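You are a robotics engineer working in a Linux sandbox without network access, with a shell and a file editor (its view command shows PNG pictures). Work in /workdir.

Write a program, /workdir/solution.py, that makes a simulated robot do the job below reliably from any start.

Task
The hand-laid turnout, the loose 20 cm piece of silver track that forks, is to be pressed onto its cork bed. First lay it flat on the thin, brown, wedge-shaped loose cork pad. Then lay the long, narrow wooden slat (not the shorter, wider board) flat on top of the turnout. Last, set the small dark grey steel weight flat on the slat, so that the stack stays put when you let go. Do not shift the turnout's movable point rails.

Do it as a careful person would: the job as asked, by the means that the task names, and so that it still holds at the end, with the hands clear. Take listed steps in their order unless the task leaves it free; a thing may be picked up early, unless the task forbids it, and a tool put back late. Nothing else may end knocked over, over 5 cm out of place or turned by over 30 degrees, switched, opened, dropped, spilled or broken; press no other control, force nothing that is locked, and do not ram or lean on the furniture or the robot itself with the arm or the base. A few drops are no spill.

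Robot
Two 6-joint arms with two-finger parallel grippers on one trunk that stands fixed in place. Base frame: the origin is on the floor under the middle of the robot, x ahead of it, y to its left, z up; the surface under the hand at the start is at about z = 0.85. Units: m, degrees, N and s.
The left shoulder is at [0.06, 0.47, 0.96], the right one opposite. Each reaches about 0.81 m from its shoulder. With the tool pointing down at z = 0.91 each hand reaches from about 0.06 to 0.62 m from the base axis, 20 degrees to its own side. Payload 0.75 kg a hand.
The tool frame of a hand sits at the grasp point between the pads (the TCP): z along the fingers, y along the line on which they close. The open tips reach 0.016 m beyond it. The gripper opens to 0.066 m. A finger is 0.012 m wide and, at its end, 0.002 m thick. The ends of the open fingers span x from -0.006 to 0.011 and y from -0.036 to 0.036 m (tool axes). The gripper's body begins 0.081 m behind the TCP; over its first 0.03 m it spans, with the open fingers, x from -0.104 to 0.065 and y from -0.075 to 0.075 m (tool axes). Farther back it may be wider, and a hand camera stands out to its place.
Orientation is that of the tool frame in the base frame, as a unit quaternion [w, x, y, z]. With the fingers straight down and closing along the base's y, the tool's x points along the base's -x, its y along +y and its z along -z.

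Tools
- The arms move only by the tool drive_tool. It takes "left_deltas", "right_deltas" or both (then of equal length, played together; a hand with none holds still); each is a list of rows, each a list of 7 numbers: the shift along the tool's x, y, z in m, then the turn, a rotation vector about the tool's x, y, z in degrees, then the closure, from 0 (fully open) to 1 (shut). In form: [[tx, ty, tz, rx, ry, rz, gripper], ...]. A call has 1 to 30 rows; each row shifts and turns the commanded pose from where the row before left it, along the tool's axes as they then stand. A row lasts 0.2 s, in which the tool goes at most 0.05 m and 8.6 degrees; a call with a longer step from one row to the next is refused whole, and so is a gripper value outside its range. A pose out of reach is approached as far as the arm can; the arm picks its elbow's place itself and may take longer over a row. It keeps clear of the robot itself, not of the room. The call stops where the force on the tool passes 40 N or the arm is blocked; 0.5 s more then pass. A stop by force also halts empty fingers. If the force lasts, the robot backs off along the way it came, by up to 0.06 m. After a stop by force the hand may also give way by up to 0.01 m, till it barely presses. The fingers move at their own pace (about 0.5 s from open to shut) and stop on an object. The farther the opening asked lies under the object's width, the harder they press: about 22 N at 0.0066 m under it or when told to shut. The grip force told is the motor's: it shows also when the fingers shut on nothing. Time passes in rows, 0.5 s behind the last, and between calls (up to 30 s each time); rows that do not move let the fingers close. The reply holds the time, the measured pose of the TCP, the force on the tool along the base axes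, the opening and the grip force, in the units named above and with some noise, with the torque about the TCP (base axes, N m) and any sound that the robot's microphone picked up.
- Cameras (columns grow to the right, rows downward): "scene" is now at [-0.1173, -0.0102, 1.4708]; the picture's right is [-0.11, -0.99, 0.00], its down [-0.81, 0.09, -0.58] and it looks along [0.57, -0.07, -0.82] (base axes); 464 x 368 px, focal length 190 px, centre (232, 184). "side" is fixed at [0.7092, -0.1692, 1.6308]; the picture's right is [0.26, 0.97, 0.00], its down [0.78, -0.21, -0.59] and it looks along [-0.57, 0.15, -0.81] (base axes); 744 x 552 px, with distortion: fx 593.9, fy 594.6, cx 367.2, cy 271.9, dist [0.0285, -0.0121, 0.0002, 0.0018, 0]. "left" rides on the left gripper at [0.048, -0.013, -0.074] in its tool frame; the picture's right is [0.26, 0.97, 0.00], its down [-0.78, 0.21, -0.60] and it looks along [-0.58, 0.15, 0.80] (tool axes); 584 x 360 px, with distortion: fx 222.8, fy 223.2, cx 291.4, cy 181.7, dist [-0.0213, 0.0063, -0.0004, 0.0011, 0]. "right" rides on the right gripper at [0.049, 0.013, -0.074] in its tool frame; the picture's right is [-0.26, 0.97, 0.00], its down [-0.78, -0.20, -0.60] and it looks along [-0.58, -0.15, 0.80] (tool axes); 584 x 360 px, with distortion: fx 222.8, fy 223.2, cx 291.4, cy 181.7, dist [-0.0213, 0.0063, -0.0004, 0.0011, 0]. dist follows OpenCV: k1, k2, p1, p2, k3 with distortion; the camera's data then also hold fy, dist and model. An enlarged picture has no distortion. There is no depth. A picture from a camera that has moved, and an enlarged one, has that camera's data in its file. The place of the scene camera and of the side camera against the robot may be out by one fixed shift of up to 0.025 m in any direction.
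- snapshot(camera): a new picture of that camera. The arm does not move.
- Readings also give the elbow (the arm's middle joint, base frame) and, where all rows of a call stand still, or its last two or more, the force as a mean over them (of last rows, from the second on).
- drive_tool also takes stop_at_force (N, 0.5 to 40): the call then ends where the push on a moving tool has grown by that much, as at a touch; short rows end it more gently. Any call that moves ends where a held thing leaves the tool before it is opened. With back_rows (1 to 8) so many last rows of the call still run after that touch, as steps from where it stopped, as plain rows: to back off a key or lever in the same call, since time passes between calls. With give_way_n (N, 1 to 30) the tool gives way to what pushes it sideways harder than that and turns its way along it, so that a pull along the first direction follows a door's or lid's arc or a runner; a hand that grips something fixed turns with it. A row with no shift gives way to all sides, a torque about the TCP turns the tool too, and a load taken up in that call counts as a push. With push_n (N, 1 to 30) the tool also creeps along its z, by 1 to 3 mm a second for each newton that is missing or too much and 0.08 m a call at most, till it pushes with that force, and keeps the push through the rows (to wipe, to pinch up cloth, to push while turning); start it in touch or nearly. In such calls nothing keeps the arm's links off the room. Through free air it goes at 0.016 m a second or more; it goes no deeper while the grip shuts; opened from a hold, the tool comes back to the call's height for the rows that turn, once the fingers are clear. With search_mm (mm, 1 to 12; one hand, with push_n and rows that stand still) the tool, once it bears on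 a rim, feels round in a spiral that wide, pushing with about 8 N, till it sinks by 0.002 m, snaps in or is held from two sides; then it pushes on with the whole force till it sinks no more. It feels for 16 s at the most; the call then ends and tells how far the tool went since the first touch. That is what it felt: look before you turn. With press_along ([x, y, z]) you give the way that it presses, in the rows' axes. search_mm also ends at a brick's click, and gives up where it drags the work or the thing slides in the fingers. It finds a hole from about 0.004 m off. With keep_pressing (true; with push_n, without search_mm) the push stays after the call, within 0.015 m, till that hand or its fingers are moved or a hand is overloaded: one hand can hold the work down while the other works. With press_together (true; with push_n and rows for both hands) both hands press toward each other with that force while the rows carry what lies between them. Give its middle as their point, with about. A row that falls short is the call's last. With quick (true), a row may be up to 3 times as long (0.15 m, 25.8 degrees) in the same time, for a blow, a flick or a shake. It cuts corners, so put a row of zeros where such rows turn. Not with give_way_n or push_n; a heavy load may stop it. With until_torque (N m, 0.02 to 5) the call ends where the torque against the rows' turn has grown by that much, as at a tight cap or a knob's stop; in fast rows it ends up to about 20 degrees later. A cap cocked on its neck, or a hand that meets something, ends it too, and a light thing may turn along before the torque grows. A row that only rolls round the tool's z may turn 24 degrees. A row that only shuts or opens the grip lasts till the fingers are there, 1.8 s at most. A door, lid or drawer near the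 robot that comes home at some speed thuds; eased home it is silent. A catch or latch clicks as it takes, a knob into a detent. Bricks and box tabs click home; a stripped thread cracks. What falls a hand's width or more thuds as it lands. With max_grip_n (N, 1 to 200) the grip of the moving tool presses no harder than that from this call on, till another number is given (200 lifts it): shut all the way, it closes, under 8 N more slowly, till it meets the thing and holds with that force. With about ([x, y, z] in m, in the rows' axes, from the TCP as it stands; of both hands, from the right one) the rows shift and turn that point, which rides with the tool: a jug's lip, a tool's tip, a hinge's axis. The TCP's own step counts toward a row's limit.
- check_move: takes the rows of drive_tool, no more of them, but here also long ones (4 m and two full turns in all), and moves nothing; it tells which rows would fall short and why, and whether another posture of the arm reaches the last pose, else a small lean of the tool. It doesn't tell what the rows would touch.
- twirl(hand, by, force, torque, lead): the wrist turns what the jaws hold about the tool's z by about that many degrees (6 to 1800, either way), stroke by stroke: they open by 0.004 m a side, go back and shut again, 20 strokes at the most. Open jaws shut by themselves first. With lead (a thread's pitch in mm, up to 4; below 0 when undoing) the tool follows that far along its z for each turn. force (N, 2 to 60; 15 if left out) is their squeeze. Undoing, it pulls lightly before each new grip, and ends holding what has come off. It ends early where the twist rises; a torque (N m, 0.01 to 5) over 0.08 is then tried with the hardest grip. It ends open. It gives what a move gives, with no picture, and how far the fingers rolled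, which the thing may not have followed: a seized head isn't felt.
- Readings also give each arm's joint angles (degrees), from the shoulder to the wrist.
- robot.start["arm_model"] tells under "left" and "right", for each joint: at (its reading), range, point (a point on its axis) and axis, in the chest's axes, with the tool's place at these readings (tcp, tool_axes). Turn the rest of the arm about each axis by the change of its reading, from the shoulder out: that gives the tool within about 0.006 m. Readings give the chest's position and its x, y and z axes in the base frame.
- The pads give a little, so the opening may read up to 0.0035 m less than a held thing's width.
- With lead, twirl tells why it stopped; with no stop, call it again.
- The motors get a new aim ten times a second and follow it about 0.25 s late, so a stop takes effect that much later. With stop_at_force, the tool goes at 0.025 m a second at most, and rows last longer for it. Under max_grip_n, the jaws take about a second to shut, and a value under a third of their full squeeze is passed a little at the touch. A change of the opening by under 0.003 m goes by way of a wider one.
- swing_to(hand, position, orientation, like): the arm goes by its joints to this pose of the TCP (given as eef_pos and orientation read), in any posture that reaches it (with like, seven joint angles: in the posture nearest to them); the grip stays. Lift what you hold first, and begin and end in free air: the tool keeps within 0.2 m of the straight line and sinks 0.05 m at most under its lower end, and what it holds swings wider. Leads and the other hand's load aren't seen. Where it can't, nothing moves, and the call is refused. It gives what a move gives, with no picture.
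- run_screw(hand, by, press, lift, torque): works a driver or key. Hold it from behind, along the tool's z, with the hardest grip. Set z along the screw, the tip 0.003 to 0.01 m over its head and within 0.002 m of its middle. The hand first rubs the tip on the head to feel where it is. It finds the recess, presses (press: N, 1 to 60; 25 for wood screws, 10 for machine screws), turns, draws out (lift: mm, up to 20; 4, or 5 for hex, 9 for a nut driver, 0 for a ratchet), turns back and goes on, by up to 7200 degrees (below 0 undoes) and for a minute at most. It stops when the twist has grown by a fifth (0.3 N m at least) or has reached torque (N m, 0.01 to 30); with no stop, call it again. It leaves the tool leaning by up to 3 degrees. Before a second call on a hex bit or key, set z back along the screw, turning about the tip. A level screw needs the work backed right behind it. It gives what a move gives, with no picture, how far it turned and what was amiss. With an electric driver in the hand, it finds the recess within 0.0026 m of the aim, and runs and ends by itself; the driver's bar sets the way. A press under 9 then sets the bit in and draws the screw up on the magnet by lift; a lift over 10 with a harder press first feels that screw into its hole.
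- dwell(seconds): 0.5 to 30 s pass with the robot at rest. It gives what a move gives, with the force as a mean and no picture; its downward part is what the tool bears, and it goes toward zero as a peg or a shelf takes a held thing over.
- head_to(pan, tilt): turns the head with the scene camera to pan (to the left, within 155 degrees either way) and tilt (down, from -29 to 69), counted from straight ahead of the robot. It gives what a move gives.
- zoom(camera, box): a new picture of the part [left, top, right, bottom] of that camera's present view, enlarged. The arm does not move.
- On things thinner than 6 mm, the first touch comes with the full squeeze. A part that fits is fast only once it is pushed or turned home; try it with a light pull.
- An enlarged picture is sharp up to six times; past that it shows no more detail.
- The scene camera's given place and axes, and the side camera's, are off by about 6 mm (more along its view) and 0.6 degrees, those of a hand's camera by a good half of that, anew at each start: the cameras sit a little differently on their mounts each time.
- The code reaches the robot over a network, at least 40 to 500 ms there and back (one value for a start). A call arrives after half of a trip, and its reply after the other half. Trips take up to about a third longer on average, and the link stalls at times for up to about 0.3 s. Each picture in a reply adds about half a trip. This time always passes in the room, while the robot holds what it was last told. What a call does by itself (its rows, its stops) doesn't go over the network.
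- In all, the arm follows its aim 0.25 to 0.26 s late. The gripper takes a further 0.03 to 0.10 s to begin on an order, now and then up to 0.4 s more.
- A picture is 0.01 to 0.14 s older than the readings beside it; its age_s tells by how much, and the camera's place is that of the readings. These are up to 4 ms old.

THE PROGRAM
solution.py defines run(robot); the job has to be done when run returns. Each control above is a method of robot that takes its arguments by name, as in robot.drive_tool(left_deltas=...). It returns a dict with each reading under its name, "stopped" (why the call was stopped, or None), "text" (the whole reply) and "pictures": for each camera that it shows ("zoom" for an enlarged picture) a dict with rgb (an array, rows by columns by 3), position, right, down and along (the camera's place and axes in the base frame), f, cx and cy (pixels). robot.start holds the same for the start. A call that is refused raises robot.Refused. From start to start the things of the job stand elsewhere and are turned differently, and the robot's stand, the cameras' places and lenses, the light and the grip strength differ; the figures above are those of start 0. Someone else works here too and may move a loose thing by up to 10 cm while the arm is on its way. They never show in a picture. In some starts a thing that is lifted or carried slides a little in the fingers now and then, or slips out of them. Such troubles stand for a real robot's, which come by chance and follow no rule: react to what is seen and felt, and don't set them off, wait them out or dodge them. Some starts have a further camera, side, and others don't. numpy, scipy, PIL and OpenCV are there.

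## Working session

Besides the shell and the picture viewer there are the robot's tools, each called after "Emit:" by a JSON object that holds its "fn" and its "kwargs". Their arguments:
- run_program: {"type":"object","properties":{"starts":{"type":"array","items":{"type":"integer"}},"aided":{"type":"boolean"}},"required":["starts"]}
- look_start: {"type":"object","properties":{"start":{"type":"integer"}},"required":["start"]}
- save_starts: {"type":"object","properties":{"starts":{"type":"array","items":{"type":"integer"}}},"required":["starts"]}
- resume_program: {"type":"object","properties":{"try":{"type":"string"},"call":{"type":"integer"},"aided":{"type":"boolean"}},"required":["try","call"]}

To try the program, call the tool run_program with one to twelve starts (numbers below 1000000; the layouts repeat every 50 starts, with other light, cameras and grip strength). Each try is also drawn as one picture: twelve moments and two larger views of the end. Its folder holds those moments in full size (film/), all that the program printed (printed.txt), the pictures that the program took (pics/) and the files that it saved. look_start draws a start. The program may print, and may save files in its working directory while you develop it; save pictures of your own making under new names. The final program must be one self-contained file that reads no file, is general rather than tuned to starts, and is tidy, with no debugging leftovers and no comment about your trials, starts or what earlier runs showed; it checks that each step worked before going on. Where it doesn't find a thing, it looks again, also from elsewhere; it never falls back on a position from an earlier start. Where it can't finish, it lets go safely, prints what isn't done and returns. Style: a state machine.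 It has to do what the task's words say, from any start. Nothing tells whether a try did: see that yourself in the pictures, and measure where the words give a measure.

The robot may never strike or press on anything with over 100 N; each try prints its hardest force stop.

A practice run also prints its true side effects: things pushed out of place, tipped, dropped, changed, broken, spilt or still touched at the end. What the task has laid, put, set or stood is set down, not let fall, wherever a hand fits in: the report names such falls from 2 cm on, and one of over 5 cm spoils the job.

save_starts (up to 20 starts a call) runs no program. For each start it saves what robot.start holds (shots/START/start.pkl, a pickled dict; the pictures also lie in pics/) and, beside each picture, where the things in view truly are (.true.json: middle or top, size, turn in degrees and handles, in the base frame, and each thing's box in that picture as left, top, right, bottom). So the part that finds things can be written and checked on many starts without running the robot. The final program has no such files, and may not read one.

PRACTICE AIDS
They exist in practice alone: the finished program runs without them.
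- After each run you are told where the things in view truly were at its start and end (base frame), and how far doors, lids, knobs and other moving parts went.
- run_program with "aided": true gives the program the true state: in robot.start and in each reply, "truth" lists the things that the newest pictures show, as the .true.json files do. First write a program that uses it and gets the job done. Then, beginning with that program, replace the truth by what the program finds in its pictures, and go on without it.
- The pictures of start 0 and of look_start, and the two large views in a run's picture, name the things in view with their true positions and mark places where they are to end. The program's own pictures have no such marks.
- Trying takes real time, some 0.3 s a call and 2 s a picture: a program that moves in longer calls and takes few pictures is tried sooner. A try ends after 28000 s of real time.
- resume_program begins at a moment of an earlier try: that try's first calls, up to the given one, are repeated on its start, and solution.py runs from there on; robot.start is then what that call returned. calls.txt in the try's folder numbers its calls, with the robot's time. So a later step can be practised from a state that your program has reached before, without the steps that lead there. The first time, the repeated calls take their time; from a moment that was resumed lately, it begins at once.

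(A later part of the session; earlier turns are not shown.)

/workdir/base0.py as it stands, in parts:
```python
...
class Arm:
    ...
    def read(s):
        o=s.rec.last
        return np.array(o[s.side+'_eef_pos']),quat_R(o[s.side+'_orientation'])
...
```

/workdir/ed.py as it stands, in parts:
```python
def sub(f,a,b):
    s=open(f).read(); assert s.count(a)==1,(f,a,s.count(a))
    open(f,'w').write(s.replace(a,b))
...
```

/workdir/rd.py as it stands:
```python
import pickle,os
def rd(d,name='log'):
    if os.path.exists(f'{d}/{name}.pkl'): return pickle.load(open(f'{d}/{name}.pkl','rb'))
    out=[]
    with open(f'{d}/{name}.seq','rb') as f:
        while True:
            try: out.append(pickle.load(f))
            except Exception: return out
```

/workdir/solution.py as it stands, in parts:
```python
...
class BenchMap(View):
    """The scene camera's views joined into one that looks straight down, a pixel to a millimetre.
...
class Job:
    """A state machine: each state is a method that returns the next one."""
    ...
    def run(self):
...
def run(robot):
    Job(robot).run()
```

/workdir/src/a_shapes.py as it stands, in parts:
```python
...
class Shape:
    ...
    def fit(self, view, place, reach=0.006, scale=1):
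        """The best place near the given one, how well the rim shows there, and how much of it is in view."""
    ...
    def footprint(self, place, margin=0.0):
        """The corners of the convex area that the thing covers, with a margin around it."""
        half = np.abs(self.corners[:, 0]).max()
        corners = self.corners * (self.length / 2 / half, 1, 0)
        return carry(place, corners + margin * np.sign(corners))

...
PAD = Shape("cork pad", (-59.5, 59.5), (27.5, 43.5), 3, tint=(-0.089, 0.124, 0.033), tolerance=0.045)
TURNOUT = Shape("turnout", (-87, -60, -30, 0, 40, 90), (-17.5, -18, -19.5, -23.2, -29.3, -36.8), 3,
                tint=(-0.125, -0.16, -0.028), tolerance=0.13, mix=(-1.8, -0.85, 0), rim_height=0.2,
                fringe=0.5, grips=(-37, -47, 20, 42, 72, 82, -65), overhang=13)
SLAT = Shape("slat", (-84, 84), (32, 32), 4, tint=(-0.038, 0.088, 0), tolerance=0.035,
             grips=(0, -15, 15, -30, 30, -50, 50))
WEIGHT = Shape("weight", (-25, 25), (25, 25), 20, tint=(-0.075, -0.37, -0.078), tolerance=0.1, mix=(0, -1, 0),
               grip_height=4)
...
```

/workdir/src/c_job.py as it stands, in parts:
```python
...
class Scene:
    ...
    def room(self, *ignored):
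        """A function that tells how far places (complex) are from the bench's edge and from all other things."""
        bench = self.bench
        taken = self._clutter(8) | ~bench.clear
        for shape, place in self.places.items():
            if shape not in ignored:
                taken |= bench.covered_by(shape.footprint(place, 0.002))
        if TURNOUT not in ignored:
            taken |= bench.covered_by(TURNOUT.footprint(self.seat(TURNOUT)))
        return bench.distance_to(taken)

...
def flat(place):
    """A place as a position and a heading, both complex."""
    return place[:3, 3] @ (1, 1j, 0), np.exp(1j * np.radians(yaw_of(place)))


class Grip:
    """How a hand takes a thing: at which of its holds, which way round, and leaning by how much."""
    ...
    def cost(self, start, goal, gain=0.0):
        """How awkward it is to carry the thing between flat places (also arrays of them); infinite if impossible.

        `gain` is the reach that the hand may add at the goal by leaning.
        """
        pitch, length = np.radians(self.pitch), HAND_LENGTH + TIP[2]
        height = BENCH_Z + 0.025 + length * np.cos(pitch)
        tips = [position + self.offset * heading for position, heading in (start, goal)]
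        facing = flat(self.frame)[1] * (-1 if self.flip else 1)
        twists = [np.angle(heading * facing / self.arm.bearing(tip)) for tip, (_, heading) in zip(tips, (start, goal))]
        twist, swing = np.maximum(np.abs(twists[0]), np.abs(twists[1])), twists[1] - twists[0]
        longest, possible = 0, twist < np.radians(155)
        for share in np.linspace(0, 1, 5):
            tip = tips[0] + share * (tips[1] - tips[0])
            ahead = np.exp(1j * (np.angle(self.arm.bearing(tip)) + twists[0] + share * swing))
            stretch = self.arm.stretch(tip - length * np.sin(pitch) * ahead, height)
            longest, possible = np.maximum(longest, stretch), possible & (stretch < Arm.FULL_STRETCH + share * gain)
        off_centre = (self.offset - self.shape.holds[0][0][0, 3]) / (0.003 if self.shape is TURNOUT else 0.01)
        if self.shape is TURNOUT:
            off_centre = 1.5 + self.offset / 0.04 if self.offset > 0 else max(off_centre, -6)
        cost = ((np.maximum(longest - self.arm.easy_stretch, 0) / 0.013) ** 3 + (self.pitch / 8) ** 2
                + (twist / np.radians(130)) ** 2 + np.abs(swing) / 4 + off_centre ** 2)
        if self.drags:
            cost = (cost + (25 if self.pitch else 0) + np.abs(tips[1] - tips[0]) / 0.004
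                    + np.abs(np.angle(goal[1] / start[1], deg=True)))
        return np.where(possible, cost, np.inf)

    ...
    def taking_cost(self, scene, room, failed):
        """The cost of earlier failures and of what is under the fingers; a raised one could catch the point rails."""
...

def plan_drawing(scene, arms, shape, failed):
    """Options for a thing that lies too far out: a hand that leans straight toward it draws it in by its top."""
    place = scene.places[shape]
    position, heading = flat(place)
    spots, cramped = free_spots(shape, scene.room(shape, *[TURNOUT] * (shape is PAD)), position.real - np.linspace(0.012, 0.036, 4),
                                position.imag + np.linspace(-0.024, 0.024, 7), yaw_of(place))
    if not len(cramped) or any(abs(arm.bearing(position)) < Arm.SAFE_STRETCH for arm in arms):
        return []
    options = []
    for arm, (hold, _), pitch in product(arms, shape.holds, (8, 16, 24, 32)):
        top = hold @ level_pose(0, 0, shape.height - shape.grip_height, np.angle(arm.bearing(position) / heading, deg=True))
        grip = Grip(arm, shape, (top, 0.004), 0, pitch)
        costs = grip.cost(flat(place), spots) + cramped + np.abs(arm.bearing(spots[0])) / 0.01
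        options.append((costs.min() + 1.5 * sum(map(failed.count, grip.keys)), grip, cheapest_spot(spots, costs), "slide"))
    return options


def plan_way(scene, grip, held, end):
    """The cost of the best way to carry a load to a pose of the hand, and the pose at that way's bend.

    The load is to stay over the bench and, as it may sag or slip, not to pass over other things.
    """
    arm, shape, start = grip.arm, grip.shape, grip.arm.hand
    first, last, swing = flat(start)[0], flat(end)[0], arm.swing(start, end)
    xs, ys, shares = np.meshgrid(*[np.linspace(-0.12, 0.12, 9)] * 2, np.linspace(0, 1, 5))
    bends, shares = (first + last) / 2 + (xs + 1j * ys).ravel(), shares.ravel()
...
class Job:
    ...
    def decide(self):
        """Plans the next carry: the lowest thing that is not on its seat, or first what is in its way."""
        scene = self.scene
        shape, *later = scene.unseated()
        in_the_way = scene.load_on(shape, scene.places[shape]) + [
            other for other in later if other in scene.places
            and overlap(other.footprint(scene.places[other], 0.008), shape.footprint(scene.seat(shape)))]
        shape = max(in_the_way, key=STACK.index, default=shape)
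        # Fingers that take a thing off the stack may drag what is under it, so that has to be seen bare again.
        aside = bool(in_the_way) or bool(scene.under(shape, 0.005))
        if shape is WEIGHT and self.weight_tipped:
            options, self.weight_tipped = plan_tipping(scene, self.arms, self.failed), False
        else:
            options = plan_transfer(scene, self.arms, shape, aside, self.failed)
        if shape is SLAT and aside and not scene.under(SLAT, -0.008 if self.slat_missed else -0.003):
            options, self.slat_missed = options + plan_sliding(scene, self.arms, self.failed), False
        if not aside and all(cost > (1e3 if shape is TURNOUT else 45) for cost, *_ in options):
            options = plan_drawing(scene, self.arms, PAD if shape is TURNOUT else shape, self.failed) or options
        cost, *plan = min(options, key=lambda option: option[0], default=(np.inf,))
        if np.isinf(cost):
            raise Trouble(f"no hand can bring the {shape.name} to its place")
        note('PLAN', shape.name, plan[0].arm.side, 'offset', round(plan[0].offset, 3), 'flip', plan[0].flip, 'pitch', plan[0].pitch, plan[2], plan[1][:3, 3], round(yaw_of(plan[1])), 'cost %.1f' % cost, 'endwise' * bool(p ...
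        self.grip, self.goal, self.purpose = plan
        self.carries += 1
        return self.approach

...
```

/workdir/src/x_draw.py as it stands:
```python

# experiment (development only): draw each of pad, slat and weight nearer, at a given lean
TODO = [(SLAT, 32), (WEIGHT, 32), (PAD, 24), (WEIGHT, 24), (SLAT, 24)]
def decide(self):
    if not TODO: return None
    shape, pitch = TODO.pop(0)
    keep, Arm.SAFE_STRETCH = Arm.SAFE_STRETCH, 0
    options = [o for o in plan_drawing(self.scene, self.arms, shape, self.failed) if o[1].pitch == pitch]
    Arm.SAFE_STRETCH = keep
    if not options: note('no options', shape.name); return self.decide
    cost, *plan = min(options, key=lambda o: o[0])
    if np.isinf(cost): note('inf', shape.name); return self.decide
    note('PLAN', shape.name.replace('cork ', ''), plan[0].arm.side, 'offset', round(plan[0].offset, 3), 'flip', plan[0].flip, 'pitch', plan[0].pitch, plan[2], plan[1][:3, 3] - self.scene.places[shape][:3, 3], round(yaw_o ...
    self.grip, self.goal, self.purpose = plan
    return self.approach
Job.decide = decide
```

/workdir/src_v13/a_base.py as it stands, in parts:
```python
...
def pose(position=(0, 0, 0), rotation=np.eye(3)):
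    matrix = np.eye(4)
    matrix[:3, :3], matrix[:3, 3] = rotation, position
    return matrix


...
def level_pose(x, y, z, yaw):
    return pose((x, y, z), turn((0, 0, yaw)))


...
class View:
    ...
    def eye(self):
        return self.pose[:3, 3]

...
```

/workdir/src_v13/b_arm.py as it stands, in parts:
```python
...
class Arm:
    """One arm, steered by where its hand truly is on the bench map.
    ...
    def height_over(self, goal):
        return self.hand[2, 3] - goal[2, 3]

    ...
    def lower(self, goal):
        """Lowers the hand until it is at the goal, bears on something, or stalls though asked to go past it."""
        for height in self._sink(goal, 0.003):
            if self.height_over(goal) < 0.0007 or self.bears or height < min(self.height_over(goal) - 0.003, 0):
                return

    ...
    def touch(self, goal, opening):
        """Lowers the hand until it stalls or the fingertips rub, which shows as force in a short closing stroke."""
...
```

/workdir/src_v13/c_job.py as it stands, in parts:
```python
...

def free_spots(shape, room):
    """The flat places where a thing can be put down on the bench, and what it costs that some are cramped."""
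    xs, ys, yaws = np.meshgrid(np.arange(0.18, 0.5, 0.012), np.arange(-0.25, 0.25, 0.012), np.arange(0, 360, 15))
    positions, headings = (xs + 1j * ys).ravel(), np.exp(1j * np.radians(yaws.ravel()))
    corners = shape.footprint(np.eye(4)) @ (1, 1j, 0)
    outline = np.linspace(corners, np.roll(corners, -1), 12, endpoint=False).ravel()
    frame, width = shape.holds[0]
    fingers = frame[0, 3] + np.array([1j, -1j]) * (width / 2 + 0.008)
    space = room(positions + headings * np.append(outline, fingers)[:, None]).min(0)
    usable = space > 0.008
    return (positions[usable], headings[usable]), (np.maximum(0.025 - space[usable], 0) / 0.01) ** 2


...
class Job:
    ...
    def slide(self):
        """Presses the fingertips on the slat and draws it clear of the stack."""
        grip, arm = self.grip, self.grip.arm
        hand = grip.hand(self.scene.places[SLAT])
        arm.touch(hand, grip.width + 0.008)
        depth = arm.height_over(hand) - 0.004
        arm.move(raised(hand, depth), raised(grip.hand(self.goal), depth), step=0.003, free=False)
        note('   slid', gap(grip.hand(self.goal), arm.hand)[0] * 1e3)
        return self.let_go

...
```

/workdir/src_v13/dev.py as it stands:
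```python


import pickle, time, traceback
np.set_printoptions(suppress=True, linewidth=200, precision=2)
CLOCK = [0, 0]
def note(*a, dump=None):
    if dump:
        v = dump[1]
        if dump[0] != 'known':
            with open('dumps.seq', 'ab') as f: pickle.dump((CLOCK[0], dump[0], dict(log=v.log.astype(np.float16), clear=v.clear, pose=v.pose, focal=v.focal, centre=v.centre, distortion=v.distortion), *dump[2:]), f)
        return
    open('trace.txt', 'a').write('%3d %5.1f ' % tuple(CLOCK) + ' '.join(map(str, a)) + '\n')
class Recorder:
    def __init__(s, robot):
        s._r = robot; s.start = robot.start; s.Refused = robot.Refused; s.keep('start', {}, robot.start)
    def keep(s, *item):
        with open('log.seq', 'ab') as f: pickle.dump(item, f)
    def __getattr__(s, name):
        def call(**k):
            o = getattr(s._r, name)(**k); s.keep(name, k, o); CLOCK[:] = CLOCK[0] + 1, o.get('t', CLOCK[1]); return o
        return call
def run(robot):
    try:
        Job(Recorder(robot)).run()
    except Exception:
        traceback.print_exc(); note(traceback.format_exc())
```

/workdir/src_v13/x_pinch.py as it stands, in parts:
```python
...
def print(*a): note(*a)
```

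```bash
cd /workdir; cp src_v13/a_shapes.py src_v13/c_job.py src/; cat > e2.py <<'E'
from ed import *
sub(C,'''def free_spots(shape, room):
    """The flat places where a thing can be put down on the bench, and what it costs that some are cramped."""
    xs, ys, yaws = np.meshgrid(np.arange(0.18, 0.5, 0.012), np.arange(-0.25, 0.25, 0.012), np.arange(0, 360, 15))
    positions, headings = (xs + 1j * ys).ravel(), np.exp(1j * np.radians(yaws.ravel()))
    corners = shape.footprint(np.eye(4)) @ (1, 1j, 0)
    outline = np.linspace(corners, np.roll(corners, -1), 12, endpoint=False).ravel()
    frame, width = shape.holds[0]
    fingers = frame[0, 3] + np.array([1j, -1j]) * (width / 2 + 0.008)
    space = room(positions + headings * np.append(outline, fingers)[:, None]).min(0)
    usable = space > 0.008
    return (positions[usable], headings[usable]), (np.maximum(0.025 - space[usable], 0) / 0.01) ** 2
''','''def cramp(shape, room, positions, headings):
    """What it costs that flat places are cramped for a thing; infinite where it does not fit."""
    corners = shape.footprint(np.eye(4)) @ (1, 1j, 0)
    outline = np.linspace(corners, np.roll(corners, -1), 12, endpoint=False).ravel()
    frame, width = shape.holds[0]
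    fingers = frame[0, 3] + np.array([1j, -1j]) * (width / 2 + 0.008)
    space = room(positions + headings * np.append(outline, fingers)[:, None]).min(0)
    return np.where(space > 0.008, (np.maximum(0.025 - space, 0) / 0.01) ** 2, np.inf)


def free_spots(shape, room):
    """The flat places where a thing can be put down on the bench, and their costs."""
    xs, ys, yaws = np.meshgrid(np.arange(0.18, 0.5, 0.012), np.arange(-0.25, 0.25, 0.012), np.arange(0, 360, 15))
    positions, headings = (xs + 1j * ys).ravel(), np.exp(1j * np.radians(yaws.ravel()))
    costs = cramp(shape, room, positions, headings)
    usable = np.isfinite(costs)
    return (positions[usable], headings[usable]), costs[usable]
''')
sub(C,'''def plan_way(scene''','''def plan_raking(scene, arms, shape, failed):
    """Options for a thing that lies far out: a leaning hand sets its fingertips down behind it and draws it in."""
    place, room = scene.places[shape], scene.room(shape)
    position, heading = flat(place)
    if any(abs(arm.bearing(position)) < Arm.SAFE_STRETCH for arm in arms):
        return []
    edges = [(hold[0, 3] + out * width / 2, out) for hold, width in shape.holds for out in (1j, -1j)]
    edges += [(out * shape.length / 2, out) for out in (1, -1)]
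    options = []
    for arm, (edge, out), pitch, stroke in product(arms, edges, (24, 32, 40), (0.025, 0.035, 0.045)):
        tip, goal = edge + 0.012 * out, place @ pose((-stroke * out.real, -stroke * out.imag, 0))
        bearing = arm.bearing(position + tip * heading) / heading
        gain = stroke * np.cos(np.angle(bearing / out))
        if gain > 0.012:
            grip = Grip(arm, shape, (level_pose(tip.real, tip.imag, 0, np.angle(bearing, deg=True)), 0), 0, pitch)
            cost = grip.cost(flat(place), flat(goal)) + cramp(shape, room, *flat(goal))[0] - gain / 0.001
            options.append((cost + grip.taking_cost(scene, room, failed), grip, goal, "slide"))
    return [option for option in options if np.isfinite(option[0])]


def plan_way(scene''')
sub(C,'''position + self.offset * heading for position''','''position + flat(self.frame)[0] * heading for position''')
sub(C,'''        if TURNOUT not in ignored:
''','''        if PAD not in ignored and TURNOUT not in ignored:
''')
sub(C,'''        """Presses the fingertips on the slat and draws it clear of the stack."""
        grip, arm = self.grip, self.grip.arm
        hand = grip.hand(self.scene.places[SLAT])
        arm.touch(hand, grip.width + 0.008)
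        depth = arm.height_over(hand) - 0.004
''','''        """Draws the thing over the bench, with the fingertips pressed on its top or set down behind it."""
        grip, arm = self.grip, self.grip.arm
        hand, depth = grip.hand(self.scene.places[grip.shape]), 0
        if grip.shape is WEIGHT:
            arm.lower(hand)
        else:
            arm.touch(hand, grip.width + 0.008)
            depth = arm.height_over(hand) - (0.004 if grip.width else 0.0015)
''')
sub(C,'''        cost, *plan = min(options''','''        if not aside and all(cost > (1e3 if shape is TURNOUT else 45) for cost, *_ in options):
            options = plan_raking(scene, self.arms, PAD if shape is TURNOUT else shape, self.failed) or options
        cost, *plan = min(options''')
E
python3 e2.py; sed -i 's/plan_drawing/plan_raking/; s/^TODO = .*/TODO = [(WEIGHT, 32), (SLAT, 32), (PAD, 24), (WEIGHT, 40), (SLAT, 40)]/' src/x_draw.py
cd src; cat a_base.py a_shapes.py b_arm.py c_job.py dev.py x_draw.py > ../solution.py; cd ..; python3 -m py_compile solution.py; grep -n "def hide_fingers" -A32 src/a_base.py
```

```text
139:    def hide_fingers(self):
140-        """Leaves out the large dark parts that reach in from the picture's lower edge."""
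141-        light = blur(self.log.mean(2), 1)
142-        dark = grow(shrink(light < np.percentile(light, 90) - 1.05, 3), 3)
143-        labels = cv2.connectedComponents(dark.astype(np.uint8))[1]
144-        self.clear = ~grow(dark & np.isin(labels, labels[-1]), 2)
145-
146-    def fit_fingers(self, opening):
147-        """Moves a hand's camera, placed in the hand's frame, to where the fingers' outline fits; returns how well."""
148-        edges = []
149-        for side in (1, -1):
150-            flare = 0.083 if side * self.eye[1] > 0 else 0.21
151-            outline = np.array([[(-1.3 - 30 * flare, 0, -14), (-1.3 - 3 * flare, 0, 13)], [(0.4, 0, 16), (5.6, 0, 16)],
152-                                [(9.5, 2, 13), (13.3, 8, -4)]])
153-            edges += list(((outline / 1000 + (0, opening / 2, 0)) * (1, side, 1))[:, ::side])
154-        rim = np.array([np.linspace(*edge, 7) for edge in edges])
155-        along = np.diff(self.project(np.array(edges)), axis=1)
156-        outward = along[..., ::-1] * (1, -1) / np.linalg.norm(along, axis=2, keepdims=True)
157-        for span, sigma in ((0.011, 3), (0.003, 1.5), (0.0008, 1.2)):
158-            light = blur(np.exp(self.log).mean(2), sigma)
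159-            steps = np.stack([cv2.Sobel(light, -1, 1, 0), cv2.Sobel(light, -1, 0, 1)], -1)
160-            strongest = cv2.dilate(np.linalg.norm(steps, axis=2), disc(int(2 * sigma)))
161-            steps /= np.hypot(strongest, 3 / sigma * cv2.erode(light, disc(int(3 * sigma))))[..., None]
162-            pixels = self.project(rim.reshape(-1, 3) - span * LATTICE[:, None]).astype(np.float32)
163-            found = cv2.remap(steps, pixels, None, cv2.INTER_LINEAR).reshape(-1, *rim.shape[:2], 2)
164-            support = (found * outward).sum(3).mean((1, 2))
165-            self.pose = pose(span * LATTICE[support.argmax()]) @ self.pose
166-        return support.max()
167-
168-    def sample(self, points, image, mask):
169-        """The image at a grid of points in space, and which of them lie inside the mask."""
170-        pixels = self.project(points).astype(np.float32)
171-        values = cv2.remap(image, pixels, None, cv2.INTER_LINEAR, borderMode=cv2.BORDER_REPLICATE)
```

```bash
cd /workdir; python3 - <<'E'
from ed import *
sub(C,'edge + 0.012 * out,','edge + (0.012 + shape.height) * out,')
E
cd src; cat a_base.py a_shapes.py b_arm.py c_job.py dev.py x_draw.py > ../solution.py; cd ..; python3 -m py_compile solution.py
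```

```text
(no output)
```

Emit:
{"fn": "run_program", "kwargs": {"starts": [46,47,7], "aided": true}}

```text
start 46: the program ran to its end; ended at 181 s after 109 calls; force stops 0; side effects: none; picture: runs/042_start46/film.png
truly, at the start (base frame, m): hand-laid turnout middle [0.409, -0.01, 0.851], turned -90.0 degrees; cork turnout pad middle [0.488, -0.095, 0.851], turned 151.0 degrees; wooden slat middle [0.589, 0.053, 0.852], turned 86.0 degrees; steel gluing weight middle [0.447, 0.111, 0.86], turned 25.0 degrees; throw bar middle [0.323, 0.002, 0.851], slid to 0.0 (shut 0.0, open 0.002); point blades middle [0.376, -0.002, 0.852], turned to 0.0 degrees (shut 0.0, open 1.0); sanding block middle [0.585, 0.325, 0.865], turned -86.0 degrees; tie stub middle [0.635, 0.124, 0.851], turned -40.0 degrees; basswood tie board middle [0.572, -0.33, 0.851], turned -90.0 degrees; glue spreader middle [0.66, 0.13, 0.852], turned -90.0 degrees; scrap of sandpaper middle [0.67, 0.076, 0.852]; needle file middle [0.679, -0.038, 0.851], turned -55.0 degrees; track cleaning block middle [0.665, 0.33, 0.859], turned -82.0 degrees; art brush middle [0.44, -0.485, 0.855], turned -2.0 degrees
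truly, at the end (base frame, m): hand-laid turnout middle [0.409, -0.01, 0.851], turned -90.0 degrees; cork turnout pad middle [0.478, -0.111, 0.851], turned 147.0 degrees; wooden slat middle [0.544, 0.054, 0.852], turned 87.0 degrees; steel gluing weight middle [0.421, 0.158, 0.86], turned 38.0 degrees; tie stain jar lid middle [0.44, -0.56, 0.895], turned -90.0 degrees; art brush middle [0.44, -0.485, 0.855], turned -2.0 degrees; tie stain jar middle [0.44, -0.56, 0.874], turned -90.0 degrees; teaspoon middle [0.34, -0.6, 0.857], turned -85.0 degrees; sanding block middle [0.585, 0.325, 0.865], turned -86.0 degrees; basswood tie board middle [0.572, -0.33, 0.851], turned -90.0 degrees; paper cup middle [0.44, -0.69, 0.906], turned -90.0 degrees; tumbler middle [0.54, -0.6, 0.896], turned -90.0 degrees; pencil middle [0.565, 0.55, 0.854], turned -87.0 degrees
truly, parts that move: throw bar slides from 0 (shut) to 2 (open) mm: 0 at the start, 0 to 0 on the way, 0 at the end; point blades turns from 0 (shut) to 1 (open) degrees: 0 at the start, 0 to 0 on the way, 0 at the end; nippers handle turns from 0 (shut) to 56 (open) degrees: -0 at the start, -0 to -0 on the way, -0 at the end
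approach: the slat is not where it was

start 47: the program ran to its end; ended at 139 s after 98 calls; force stops 0; side effects: none; picture: runs/042_start47/film.png
truly, at the start (base frame, m): hand-laid turnout middle [0.409, -0.06, 0.851], turned -90.0 degrees; cork turnout pad middle [0.326, -0.173, 0.851], turned 105.0 degrees; wooden slat middle [0.583, 0.044, 0.852], turned 101.0 degrees; steel gluing weight middle [0.449, 0.047, 0.86], turned 175.0 degrees; throw bar middle [0.323, -0.049, 0.851], slid to 0.0 (shut 0.0, open 0.002); point blades middle [0.376, -0.052, 0.852], turned to 0.0 degrees (shut 0.0, open 1.0); basswood tie board middle [0.572, -0.38, 0.851], turned -90.0 degrees; tie stub middle [0.635, 0.074, 0.851], turned -40.0 degrees; sanding block middle [0.585, 0.275, 0.865], turned -86.0 degrees; dried glue flake middle [0.676, -0.116, 0.85], turned -90.0 degrees; needle file middle [0.679, -0.089, 0.851], turned -55.0 degrees; glue spreader middle [0.66, 0.08, 0.852], turned -90.0 degrees; art brush middle [0.44, -0.535, 0.855], turned -2.0 degrees; scrap of sandpaper middle [0.67, 0.026, 0.852]; track cleaning block middle [0.665, 0.28, 0.859], turned -82.0 degrees; tie stain jar lid middle [0.44, -0.61, 0.895], turned -90.0 degrees
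truly, at the end (base frame, m): hand-laid turnout middle [0.409, -0.06, 0.851], turned -90.0 degrees; cork turnout pad middle [0.339, -0.211, 0.851], turned 106.0 degrees; wooden slat middle [0.535, 0.095, 0.852], turned 98.0 degrees; steel gluing weight middle [0.447, 0.047, 0.86], turned 172.0 degrees; art brush middle [0.44, -0.535, 0.855], turned -2.0 degrees; tie stain jar lid middle [0.44, -0.61, 0.895], turned -90.0 degrees; tie stain jar middle [0.44, -0.61, 0.874], turned -90.0 degrees; basswood tie board middle [0.572, -0.38, 0.851], turned -90.0 degrees; teaspoon middle [0.34, -0.65, 0.857], turned -85.0 degrees; throw bar middle [0.323, -0.049, 0.851], slid to 0.0 (shut 0.0, open 0.002); sanding block middle [0.585, 0.275, 0.865], turned -86.0 degrees; pencil middle [0.565, 0.5, 0.854], turned -87.0 degrees; point blades middle [0.376, -0.052, 0.852], turned to 0.0 degrees (shut 0.0, open 1.0)
truly, parts that move: throw bar slides from 0 (shut) to 2 (open) mm: 0 at the start, 0 to 0 on the way, 0 at the end; point blades turns from 0 (shut) to 1 (open) degrees: 0 at the start, 0 to 0 on the way, 0 at the end; nippers handle turns from 0 (shut) to 56 (open) degrees: -0 at the start, -0 to -0 on the way, -0 at the end
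approach: the slat is not where it was

start 7: the program ran to its end; ended at 132 s after 82 calls; force stops 0; side effects: none; picture: runs/042_start7/film.png
truly, at the start (base frame, m): hand-laid turnout middle [0.359, -0.01, 0.851], turned -90.0 degrees; cork turnout pad middle [0.315, -0.157, 0.851], turned -140.0 degrees; wooden slat middle [0.398, 0.222, 0.852], turned 5.0 degrees; steel gluing weight middle [0.493, 0.05, 0.86], turned -14.0 degrees; throw bar middle [0.273, 0.002, 0.851], slid to 0.0 (shut 0.0, open 0.002); point blades middle [0.326, -0.002, 0.852], turned to 0.0 degrees (shut 0.0, open 1.0); sanding block middle [0.535, 0.325, 0.865], turned -86.0 degrees; glue spreader middle [0.61, 0.13, 0.852], turned -90.0 degrees; scrap of sandpaper middle [0.62, 0.076, 0.852]; basswood tie board middle [0.522, -0.33, 0.851], turned -90.0 degrees; needle file middle [0.629, -0.038, 0.851], turned -55.0 degrees; dried glue flake middle [0.626, -0.066, 0.85], turned -90.0 degrees
truly, at the end (base frame, m): hand-laid turnout middle [0.359, -0.01, 0.851], turned -90.0 degrees; cork turnout pad middle [0.315, -0.157, 0.851], turned -140.0 degrees; wooden slat middle [0.392, 0.266, 0.852], turned 5.0 degrees; steel gluing weight middle [0.508, 0.107, 0.86], turned -29.0 degrees; tie stain jar lid middle [0.39, -0.56, 0.895], turned -90.0 degrees; art brush middle [0.39, -0.485, 0.855], turned -2.0 degrees; tie stain jar middle [0.39, -0.56, 0.874], turned -90.0 degrees; teaspoon middle [0.29, -0.6, 0.857], turned -85.0 degrees; sanding block middle [0.535, 0.325, 0.865], turned -86.0 degrees; basswood tie board middle [0.522, -0.33, 0.851], turned -90.0 degrees; tumbler middle [0.49, -0.6, 0.896], turned -90.0 degrees; pencil middle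 [0.515, 0.55, 0.854], turned -87.0 degrees; paper cup middle [0.39, -0.69, 0.906], turned -90.0 degrees; offcut of ties middle [0.565, 0.51, 0.851], turned -75.0 degrees; spool of solder middle [0.598, 0.43, 0.866], turned -90.0 degrees; track cleaning block middle [0.615, 0.33, 0.859], turned -82.0 degrees
truly, parts that move: throw bar slides from 0 (shut) to 2 (open) mm: 0 at the start, 0 to 0 on the way, 0 at the end; point blades turns from 0 (shut) to 1 (open) degrees: 0 at the start, 0 to 0 on the way, 0 at the end; nippers handle turns from 0 (shut) to 56 (open) degrees: -0 at the start, -0 to -0 on the way, -0 at the end
approach: the left hand does not get to its goal
```

```bash
cd /workdir; cp final_v13.py solution.py; python3 t73.py 042 all; for k in 46 47 7; do echo == $k; grep  "PLAN\|confirm\|look\|TROUBLE\|regis\|no opt\|find slat" runs/042_start$k/trace.txt | cut -c1-150; done; tail -16 runs/042_start7/trace.txt
```

```text
== 042_start46
   8 W l 0.0 p32 slide c-26.6 slid [ 1.64 -3.3 7.35] W moved 25/6
   27 S l 0.03 p32 slide c4.1 !the slat is not where it was
   36 P r 0.0 p24 slide c-12.4 slid [-0.06 1.65 0.88] P moved 19/-4
   59 W l 0.0 p40 slide c-18.4 slid [ 0.7 -3.21 7.77] W moved 28/7
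   81 S l 0.0 p40 slide c-8.3 slid [ 1.45 -0.47 -2.28] S moved 45/1
== 042_start47
   8 W l 0.0 p32 slide c-16.5 slid [-0.38 -3.75 7.87] W moved 28/-1
   26 S l 0.015 p32 slide c-6.5 !the slat is not where it was S moved 58/-2
   35 P r 0.074 p24 slide c38.8 slid [-0.81 1.28 0.66] P moved 40/1
   59 W r 0.0 p40 slide c-7.1 slid [-1.1 2.41 10.21] W moved 28/-2
   75 S l 0.0 p40 slide c-8.2 slid [1.03 1.15 2.2 ] S moved 40/-1
== 042_start7
   8 W l 0.0 p32 slide c-9.9 slid [-0.04 -4.21 7.62] W moved 28/-3
   26 S l 0.0 p32 slide c-14.4 slid [ 1.23 -1.73 2.59] S moved 39/0
   50 W l 0.0 p40 slide c3.5 slid [-0.46 -3.89 7.07] W moved 31/-12
   67 S l 0.0 p40 slide c-3.8 !the left hand does not get to its goal S moved 5/0
== 46
  6   4.8    find slat (array([607.2 ,  42.45, 850.  ]), np.float64(84.8)) 0.72
  6   4.8    find slat (array([584.81,  44.02, 850.  ]), np.float64(84.8)) 0.80
  8   4.8    find slat (array([584.8 ,  43.95, 850.  ]), np.float64(84.8)) 0.79
  8   4.8 PLAN weight left offset 0.0 flip 0 pitch 32 slide [-0.02  0.04  0.  ] 25 cost -26.6
 10  17.6    look [-0.98 -1.58  1.01] [ 0.09  0.16 -0.26] False
 10  17.6    confirm weight [ 0.6  -1.28  1.03] score 0.78 share 0.11
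 12  20.5    look [-0.85 -0.24 -2.19] [ 0.1   0.24 -0.02] False
 12  20.5    confirm weight [ 0.23  0.07 -1.38] score 0.85 share 0.73
 27  44.9    find slat (array([584.8 ,  43.95, 850.  ]), np.float64(84.8)) 0.80
 27  44.9 PLAN slat left offset 0.03 flip 0 pitch 32 slide [-0.04  0.    0.  ] 85 cost 4.1
 29  50.5    look [-0.09 -0.42  3.06] [ 0.03 -0.13 -0.02] False
 29  50.5    confirm slat [0.53 0.52 0.05] score 0.88 share 0.48
 31  53.5    look [ 5.63  0.64 -4.11] [1.49 4.53 0.5 ] False
 31  53.5    confirm slat [ 2.33 -3.15  0.36] score 0.43 share 0.87
 31  53.5 TROUBLE the slat is not where it was
 36  60.7    find slat (array([584.8 ,  43.95, 850.  ]), np.float64(84.8)) 0.80
 36  60.7 PLAN pad right offset 0.0 flip 0 pitch 24 slide [-0.01 -0.02  0.  ] 155 cost -12.4
 38  66.0    look [ 0.71 -5.43 -0.46] [-0.5  -0.28 -0.01] False
 38  66.0    confirm cork pad [ 0.3  -0.15  0.07] score 0.89 share 0.50
 40  69.0    look [-0.03 -0.24  0.38] [ 0.01 -0.01 -0.07] False
 40  69.0    confirm cork pad [ 0.52 -0.23  0.14] score 0.91 share 0.73
 59  97.5    find slat (array([584.8 ,  43.95, 850.  ]), np.float64(84.8)) 0.80
 59  97.5 PLAN weight left offset 0.0 flip 0 pitch 40 slide [-0.02  0.04  0.  ] 31 cost -18.4
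 61 102.9    look [-6.67  2.63 -3.78] [-2.33 -3.02 -0.68] False
 61 102.9    confirm weight [-0. -0.  0.] score 0.00 share 0.00
 63 105.5    look [-2.45 -0.06 -0.67] [ 0.33 -1.16  0.21] False
 63 105.5    confirm weight [ 0.52  0.15 -0.52] score 0.84 share 0.75
 81 134.4    find slat (array([584.8 ,  43.95, 850.  ]), np.float64(84.8)) 0.80
 81 134.4 PLAN slat left offset 0.0 flip 0 pitch 40 slide [-0.04  0.    0.  ] 85 cost -8.3
 83 140.3    look [-0.51 -0.49 -1.51] [ 0.1  -0.06 -0.08] False
 83 140.3    confirm slat [ 0.   -0.08  0.05] score -0.00 share 0.09
 85 143.4    registration failed False
 85 143.4    look [ 5.63 -1.57 -4.4 ] [-2.27 -1.79 -3.51] True
 85 143.4    confirm slat [ 6.45 -2.63 -2.56] score 0.61 share 0.69
109 180.3    find slat (array([540.49,  46.16, 850.  ]), np.float64(86.1)) 0.75
== 47
  6   4.5    find slat (array([599.64,  43.93, 850.  ]), np.float64(99.9)) 0.71
  6   4.5    find slat (array([578.58,  45.28, 850.  ]), np.float64(99.7)) 0.77
  8   4.5    find slat (array([578.58,  45.28, 850.  ]), np.float64(99.7)) 0.76
  8   4.5 PLAN weight left offset 0.0 flip 0 pitch 32 slide [0.   0.04 0.  ] -5 cost -16.5
 10  15.6    look [0.58 1.45 0.9 ] [ 0.22 -0.46  0.16] False
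 10  15.6    confirm weight [ 0.38  0.9  -1.72] score 0.88 share 0.43
 12  17.9    look [0.02 0.13 0.46] [-0.01 -0.02  0.01] False
 12  17.9    confirm weight [ 0.98  0.53 -0.17] score 0.82 share 0.96
 26  37.6    find slat (array([578.58,  45.28, 850.  ]), np.float64(99.7)) 0.78
 26  37.6 PLAN slat left offset 0.015 flip 0 pitch 32 slide [-0.04 -0.01  0.  ] 100 cost -6.5
 28  42.2    look [-1.36  1.17 -0.4 ] [ 0.04  0.07 -0.05] False
 28  42.2    confirm slat [-0.  0.  0.] score 0.86 share 0.60
 30  44.7    look [-0.24  0.58 -0.09] [ 0.01 -0.09 -0.03] False
 30  44.7    confirm slat [-1.13 -1.72  1.07] score 0.43 share 0.78
 30  44.7 TROUBLE the slat is not where it was
 35  50.1    find slat (array([571.37, 102.  , 850.  ]), np.float64(98.7)) 0.80
 35  50.1 PLAN pad right offset 0.074 flip 0 pitch 24 slide [ 0.01 -0.04  0.  ] 108 cost 38.8
 37  54.0    look [-0.24 -0.15  0.73] [-0.08  0.4   0.61] False
 37  54.0    confirm cork pad [-1.73  1.05  0.72] score 0.92 share 0.47
 39  56.5    look [-0.78 -0.01 -0.1 ] [-0.   -0.2  -0.04] False
 39  56.5    confirm cork pad [-1.57  1.13  0.  ] score 0.84 share 0.70
 59  82.7    find slat (array([571.37, 102.  , 850.  ]), np.float64(98.7)) 0.81
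 59  82.7 PLAN weight right offset 0.0 flip 0 pitch 40 slide [-0.   -0.04  0.  ] -6 cost -7.1
 61  87.4    look [ 0.09 -2.33 -0.61] [-0.05  0.32 -0.01] False
 61  87.4    confirm weight [-0.07 -0.52  0.17] score 0.88 share 0.64
 63  89.6    look [0.15 0.02 0.22] [-0.03 -0.16 -0.06] False
 63  89.6    confirm weight [0.52 0.   0.  ] score 0.82 share 1.00
 75 106.7    find slat (array([571.37, 102.  , 850.  ]), np.float64(98.7)) 0.80
 75 106.7 PLAN slat left offset 0.0 flip 0 pitch 40 slide [-0.04 -0.01  0.  ] 99 cost -8.2
 77 111.3    look [ 0.3  -0.44  0.21] [0.02 0.07 0.08] False
 77 111.3    confirm slat [0.07 1.43 0.77] score 0.83 share 0.18
 79 113.7    look [ 1.62  0.28 -0.74] [-0.44 -0.01 -0.65] False
 79 113.7    confirm slat [-0.6  -0.45 -0.05] score 0.81 share 0.72
 98 138.7    find slat (array([531.86,  95.97, 850.  ]), np.float64(98.1)) 0.79
== 7
  6   4.7    find slat (array([403.7, 236.8, 850. ]), np.float64(5.9)) 0.76
  6   4.7    find slat (array([392.87, 231.55, 850.  ]), np.float64(5.8)) 0.81
  8   4.7    find slat (array([392.84, 231.53, 850.  ]), np.float64(5.8)) 0.80
  8   4.7 PLAN weight left offset 0.0 flip 0 pitch 32 slide [0.01 0.04 0.  ] 167 cost -9.9
 10  17.5    look [3.44 6.18 1.16] [ 0.39 -0.58  0.27] False
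 10  17.5    confirm weight [-0.83 -0.52  0.17] score 0.92 share 0.55
 12  20.2    look [ 0.06  0.43 -0.18] [0.07 0.04 0.11] False
 12  20.2    confirm weight [-0.52 -0.52  0.  ] score 0.88 share 1.00
 26  42.4    find slat (array([392.84, 231.53, 850.  ]), np.float64(5.8)) 0.81
 26  42.4 PLAN slat left offset 0.0 flip 0 pitch 32 slide [-0.    0.04  0.  ] 6 cost -14.4
 28  47.2    look [0.95 0.37 1.13] [-0.16 -0.24 -0.05] False
 28  47.2    confirm slat [-0.08 -1.13  0.36] score 0.89 share 0.46
 30  50.1    look [-0.7   0.97 -0.08] [0.06 0.47 0.08] False
 30  50.1    confirm slat [-0.45  0.15  0.46] score 0.82 share 0.61
 50  79.7    find slat (array([388.96, 270.56, 850.  ]), np.float64(6.1)) 0.84
 50  79.7 no options cork pad
 50  79.7 PLAN weight left offset 0.0 flip 0 pitch 40 slide [0.01 0.04 0.  ] 163 cost 3.5
 52  84.8    look [ 0.11 -0.66  0.98] [-0.07 -0.4   0.01] False
 52  84.8    confirm weight [-0.07 -0.45  0.17] score 0.93 share 0.43
 54  87.5    look [-0.21 -0.17 -0.4 ] [ 0.12  0.08 -0.06] False
 54  87.5    confirm weight [-0.22 -0.07  0.34] score 0.89 share 1.00
 67 108.7    find slat (array([388.96, 270.56, 850.  ]), np.float64(6.1)) 0.85
 67 108.7 PLAN slat left offset 0.0 flip 0 pitch 40 slide [-0.    0.04  0.  ] 6 cost -3.8
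 69 113.7    look [-0.45  0.25 -0.51] [-0.04  0.02 -0.  ] False
 69 113.7    confirm slat [ 0.   -0.52  0.  ] score 0.87 share 0.45
 71 116.8    look [-0.65  2.13  0.22] [0.25 0.49 0.23] False
 71 116.8    confirm slat [0.98 1.2  0.46] score 0.72 share 0.65
 77 125.7 TROUBLE the left hand does not get to its goal
 82 131.4    find slat (array([386.01, 274.92, 850.  ]), np.float64(5.8)) 0.86
 71 116.8    confirm slat [0.98 1.2  0.46] score 0.72 share 0.65
 71 116.8    settle [ -0.67  -1.96 -15.  ] [ 0.06 -0.33 -0.69]
 72 118.7    settle [ -0.24  -0.21 -12.61] [-0.02 -0.13 -0.29]
 73 120.0    settle [ 1.18 -1.16 -9.39] [-0.16 -0.58 -0.38]
 74 121.2    settle [ 5.98 -6.14 -3.86] [-1.5  -2.22 -0.59]
 75 123.0    settle [  0.08   0.35 -11.29] [ 0.   -0.63 -0.46]
 76 124.2    settle [ 4.46 -6.47 -4.84] [-1.74 -2.09 -0.32]
 77 125.7 TROUBLE the left hand does not get to its goal
 77 125.7 recover
 77 125.7 let_go
 80 131.4 survey
 82 131.4    find weight (array([502.12, 115.94, 850.  ]), np.float64(152.3)) 0.90
 82 131.4    find slat (array([386.01, 274.92, 850.  ]), np.float64(5.8)) 0.86
 82 131.4    find turnout (array([355.16,   5.22, 850.  ]), np.float64(-2.4)) 0.85
 82 131.4    find cork pad (array([ 310.21, -147.29,  850.  ]), np.float64(-135.3)) 0.82
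 82 131.4 decide
```

```bash
cd /workdir; sed -n '/PLAN weight/,/let_go/p' runs/042_start47/trace.txt | head -22 | cut -c1-120; ls runs/*/log.seq; cat > t80.py <<'E'
# replay of a logged run: the uncertainty of each registration
import sys,os,pickle
from rd import rd
d=sys.argv[1]; L=rd(d); code=open(d+'/solution.py').read()
os.makedirs('/tmp/rp',exist_ok=True); os.chdir('/tmp/rp')
exec(code)
cv2.setNumThreads(1)
class Fake:
    class Refused(Exception): pass
    def __init__(s): s.start=L[0][2]; s.i=0
    def __getattr__(s,name):
        def call(**k):
            s.i+=1; assert L[s.i][0]==name,(s.i,name); return L[s.i][2]
        return call
F=Fake(); LAST=[None]
_reg=BenchMap.register
def reg(self,view,search=False):
    o=_reg(self,view,search); LAST[0]=o; return o
BenchMap.register=reg
def note(*a,dump=None):
    if a and a[0]=='   look':
        sd=np.sqrt(np.diag(np.linalg.inv(LAST[0][0][:6,:6])))
        print(d[5:],F.i,'%.1f mm %.2f deg'%(np.linalg.norm(a[1]),np.linalg.norm(a[2])),a[3],'sd %.3f mm %.4f deg'%(np.linalg.norm(sd[:3])*1e3,np.degrees(np.linalg.norm(sd[3:]))))
Job(F).run()
E
for k in 46 47; do python3 t80.py runs/042_start$k > /tmp/o$k.txt 2>&1 & done; wait; cat /tmp/o46.txt /tmp/o47.txt
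```

```text
  8   4.5 PLAN weight left offset 0.0 flip 0 pitch 32 slide [0.   0.04 0.  ] -5 cost -16.5
  8   4.5 approach
 10  15.6    look [0.58 1.45 0.9 ] [ 0.22 -0.46  0.16] False
 10  15.6    confirm weight [ 0.38  0.9  -1.72] score 0.88 share 0.43
 12  17.9    look [0.02 0.13 0.46] [-0.01 -0.02  0.01] False
 12  17.9    confirm weight [ 0.98  0.53 -0.17] score 0.82 share 0.96
 12  17.9    settle [ -0.07  -0.72 -30.13] [-0.06  0.03  0.06]
 13  19.5    settle [ -0.2   -0.5  -23.98] [ 0.02  0.11 -0.03]
 13  19.5 slide
 14  20.8    down 20.0 [ 0.6   0.41 18.99] [-0.07  0.03 -0.01]
 15  22.2    down 15.0 [ 0.18  0.4  14.  ] [ 0.1   0.08 -0.11]
 16  23.6    down 10.0 [-0.25 -0.6  10.62] [ 0.16  0.05 -0.32]
 17  25.0    down 6.7 [-0.62 -0.51  7.26] [ 0.01 -0.16 -0.25]
 18  26.1    down 4.4 [ 0.05 -0.25  4.59] [ 0.05 -0.26 -0.08]
 19  27.1    down 3.0 [-0.03  0.44  2.19] [ 0.22 -0.06  0.06]
 20  28.1    down 1.2 [ 0.3   0.95 -0.32] [0.31 0.18 0.18]
 21  32.3    slid [-0.38 -3.75  7.87]
 21  32.3 let_go
 59  82.7 PLAN weight right offset 0.0 flip 0 pitch 40 slide [-0.   -0.04  0.  ] -6 cost -7.1
 59  82.7 approach
 61  87.4    look [ 0.09 -2.33 -0.61] [-0.05  0.32 -0.01] False
 61  87.4    confirm weight [-0.07 -0.52  0.17] score 0.88 share 0.64
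runs/023_start53/log.seq
runs/023_start55/log.seq
runs/023_start59/log.seq
runs/023_start64/log.seq
runs/023_start66/log.seq
runs/023_start68/log.seq
runs/023_start69/log.seq
runs/023_start72/log.seq
runs/023_start73/log.seq
runs/023_start76/log.seq
runs/023_start78/log.seq
runs/023_start79/log.seq
runs/030_start31/log.seq
runs/030_start33/log.seq
runs/030_start34/log.seq
runs/030_start39/log.seq
runs/041_start46/log.seq
runs/041_start47/log.seq
runs/041_start7/log.seq
runs/042_start46/log.seq
runs/042_start47/log.seq
runs/042_start7/log.seq
042_start46 10 2.1 mm 0.32 deg False sd 0.038 mm 0.0079 deg
042_start46 12 2.4 mm 0.26 deg False sd 0.049 mm 0.0153 deg
042_start46 29 3.1 mm 0.14 deg False sd 0.090 mm 0.0212 deg
042_start46 31 7.0 mm 4.79 deg False sd 0.282 mm 0.1349 deg
approach: the slat is not where it was
042_start46 38 5.5 mm 0.57 deg False sd 0.036 mm 0.0084 deg
042_start46 40 0.5 mm 0.07 deg False sd 0.051 mm 0.0161 deg
042_start46 61 8.1 mm 3.87 deg False sd 0.221 mm 0.0407 deg
042_start46 63 2.5 mm 1.22 deg False sd 0.074 mm 0.0220 deg
042_start46 83 1.7 mm 0.14 deg False sd 0.162 mm 0.0345 deg
042_start46 85 7.3 mm 4.55 deg True sd 0.459 mm 0.1756 deg
042_start47 10 1.8 mm 0.53 deg False sd 0.036 mm 0.0073 deg
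042_start47 12 0.5 mm 0.03 deg False sd 0.044 mm 0.0126 deg
042_start47 28 1.8 mm 0.10 deg False sd 0.071 mm 0.0172 deg
042_start47 30 0.6 mm 0.09 deg False sd 0.120 mm 0.0490 deg
approach: the slat is not where it was
042_start47 37 0.8 mm 0.73 deg False sd 0.049 mm 0.0098 deg
042_start47 39 0.8 mm 0.21 deg False sd 0.101 mm 0.0277 deg
042_start47 61 2.4 mm 0.33 deg False sd 0.049 mm 0.0103 deg
042_start47 63 0.3 mm 0.17 deg False sd 0.057 mm 0.0161 deg
042_start47 77 0.6 mm 0.11 deg False sd 0.111 mm 0.0291 deg
042_start47 79 1.8 mm 0.79 deg False sd 0.177 mm 0.0747 deg
```

```bash
cd /workdir; nproc; ls -d runs/023_start* runs/030_start* runs/041_start* | timeout 560 xargs -P 2 -I{} sh -c 'python3 t80.py {} > /tmp/o_$(basename {}).txt 2>&1'; cat /tmp/o_*.txt | grep " sd " | wc -l;  cat /tmp/o_*.txt | grep " sd " | sort -k9 -n -r | head -40; echo; cat /tmp/o_*.txt | grep " sd " | sort -k5 -n -r | head -12
```

```text
2
427
041_start46 12 0.6 mm 0.05 deg False sd 0.102 mm 0.0392 deg
023_start78 213 0.5 mm 0.15 deg False sd 0.102 mm 0.0454 deg
023_start78 200 0.7 mm 0.29 deg False sd 0.102 mm 0.0295 deg
023_start78 202 0.6 mm 0.13 deg False sd 0.092 mm 0.0364 deg
023_start73 12 0.6 mm 0.17 deg False sd 0.092 mm 0.0374 deg
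023_start79 75 0.5 mm 0.12 deg False sd 0.089 mm 0.0286 deg
041_start46 110 0.6 mm 0.05 deg False sd 0.087 mm 0.0340 deg
023_start73 106 0.2 mm 0.14 deg False sd 0.086 mm 0.0258 deg
023_start66 120 0.6 mm 0.17 deg False sd 0.084 mm 0.0179 deg
023_start69 92 1.0 mm 0.30 deg False sd 0.083 mm 0.0240 deg
023_start78 12 0.6 mm 0.10 deg False sd 0.081 mm 0.0340 deg
023_start73 91 0.3 mm 0.11 deg False sd 0.081 mm 0.0253 deg
023_start69 58 0.6 mm 0.21 deg False sd 0.081 mm 0.0220 deg
023_start66 62 0.5 mm 0.15 deg False sd 0.077 mm 0.0210 deg
023_start79 37 0.4 mm 0.11 deg False sd 0.076 mm 0.0307 deg
023_start78 110 0.9 mm 0.23 deg False sd 0.075 mm 0.0225 deg
023_start66 182 0.8 mm 0.27 deg False sd 0.075 mm 0.0181 deg
041_start47 90 0.6 mm 0.07 deg False sd 0.074 mm 0.0280 deg
041_start47 12 0.5 mm 0.17 deg False sd 0.074 mm 0.0280 deg
023_start66 98 0.7 mm 0.23 deg False sd 0.073 mm 0.0212 deg
023_start72 95 0.5 mm 0.14 deg False sd 0.072 mm 0.0273 deg
030_start34 12 0.9 mm 0.07 deg False sd 0.071 mm 0.0278 deg
023_start79 34 1.0 mm 0.15 deg False sd 0.071 mm 0.0264 deg
023_start66 118 0.3 mm 0.13 deg False sd 0.071 mm 0.0185 deg
030_start34 25 0.1 mm 0.12 deg False sd 0.070 mm 0.0275 deg
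023_start53 50 0.3 mm 0.13 deg False sd 0.069 mm 0.0222 deg
023_start78 26 0.2 mm 0.09 deg False sd 0.068 mm 0.0261 deg
023_start76 157 0.1 mm 0.07 deg False sd 0.067 mm 0.0159 deg
023_start69 137 0.7 mm 0.12 deg False sd 0.066 mm 0.0173 deg
023_start53 42 0.4 mm 0.10 deg False sd 0.066 mm 0.0223 deg
023_start69 68 0.6 mm 0.17 deg False sd 0.065 mm 0.0216 deg
023_start69 46 0.2 mm 0.24 deg False sd 0.065 mm 0.0211 deg
041_start46 10 2.4 mm 0.38 deg False sd 0.064 mm 0.0136 deg
023_start76 42 0.3 mm 0.16 deg False sd 0.064 mm 0.0217 deg
023_start72 64 1.1 mm 0.19 deg False sd 0.064 mm 0.0214 deg
030_start39 55 0.9 mm 0.32 deg False sd 0.063 mm 0.0219 deg
030_start34 10 4.9 mm 0.50 deg False sd 0.063 mm 0.0179 deg
030_start31 30 1.2 mm 0.18 deg False sd 0.063 mm 0.0179 deg
023_start73 38 1.0 mm 0.13 deg False sd 0.063 mm 0.0204 deg
023_start69 139 0.3 mm 0.08 deg False sd 0.063 mm 0.0193 deg

023_start55 44 2.2 mm 0.86 deg False sd 0.032 mm 0.0068 deg
023_start69 10 1.5 mm 0.82 deg False sd 0.046 mm 0.0119 deg
041_start7 10 5.1 mm 0.78 deg False sd 0.043 mm 0.0091 deg
023_start68 39 5.6 mm 0.75 deg False sd 0.028 mm 0.0056 deg
023_start78 76 0.6 mm 0.74 deg False sd 0.045 mm 0.0118 deg
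030_start33 19 2.4 mm 0.64 deg False sd 0.040 mm 0.0097 deg
041_start46 58 4.9 mm 0.62 deg False sd 0.035 mm 0.0077 deg
041_start47 10 3.7 mm 0.59 deg False sd 0.052 mm 0.0112 deg
030_start34 41 1.0 mm 0.59 deg False sd 0.028 mm 0.0057 deg
023_start53 40 3.2 mm 0.55 deg False sd 0.047 mm 0.0107 deg
023_start78 78 2.3 mm 0.53 deg False sd 0.042 mm 0.0122 deg
030_start34 10 4.9 mm 0.50 deg False sd 0.063 mm 0.0179 deg
```

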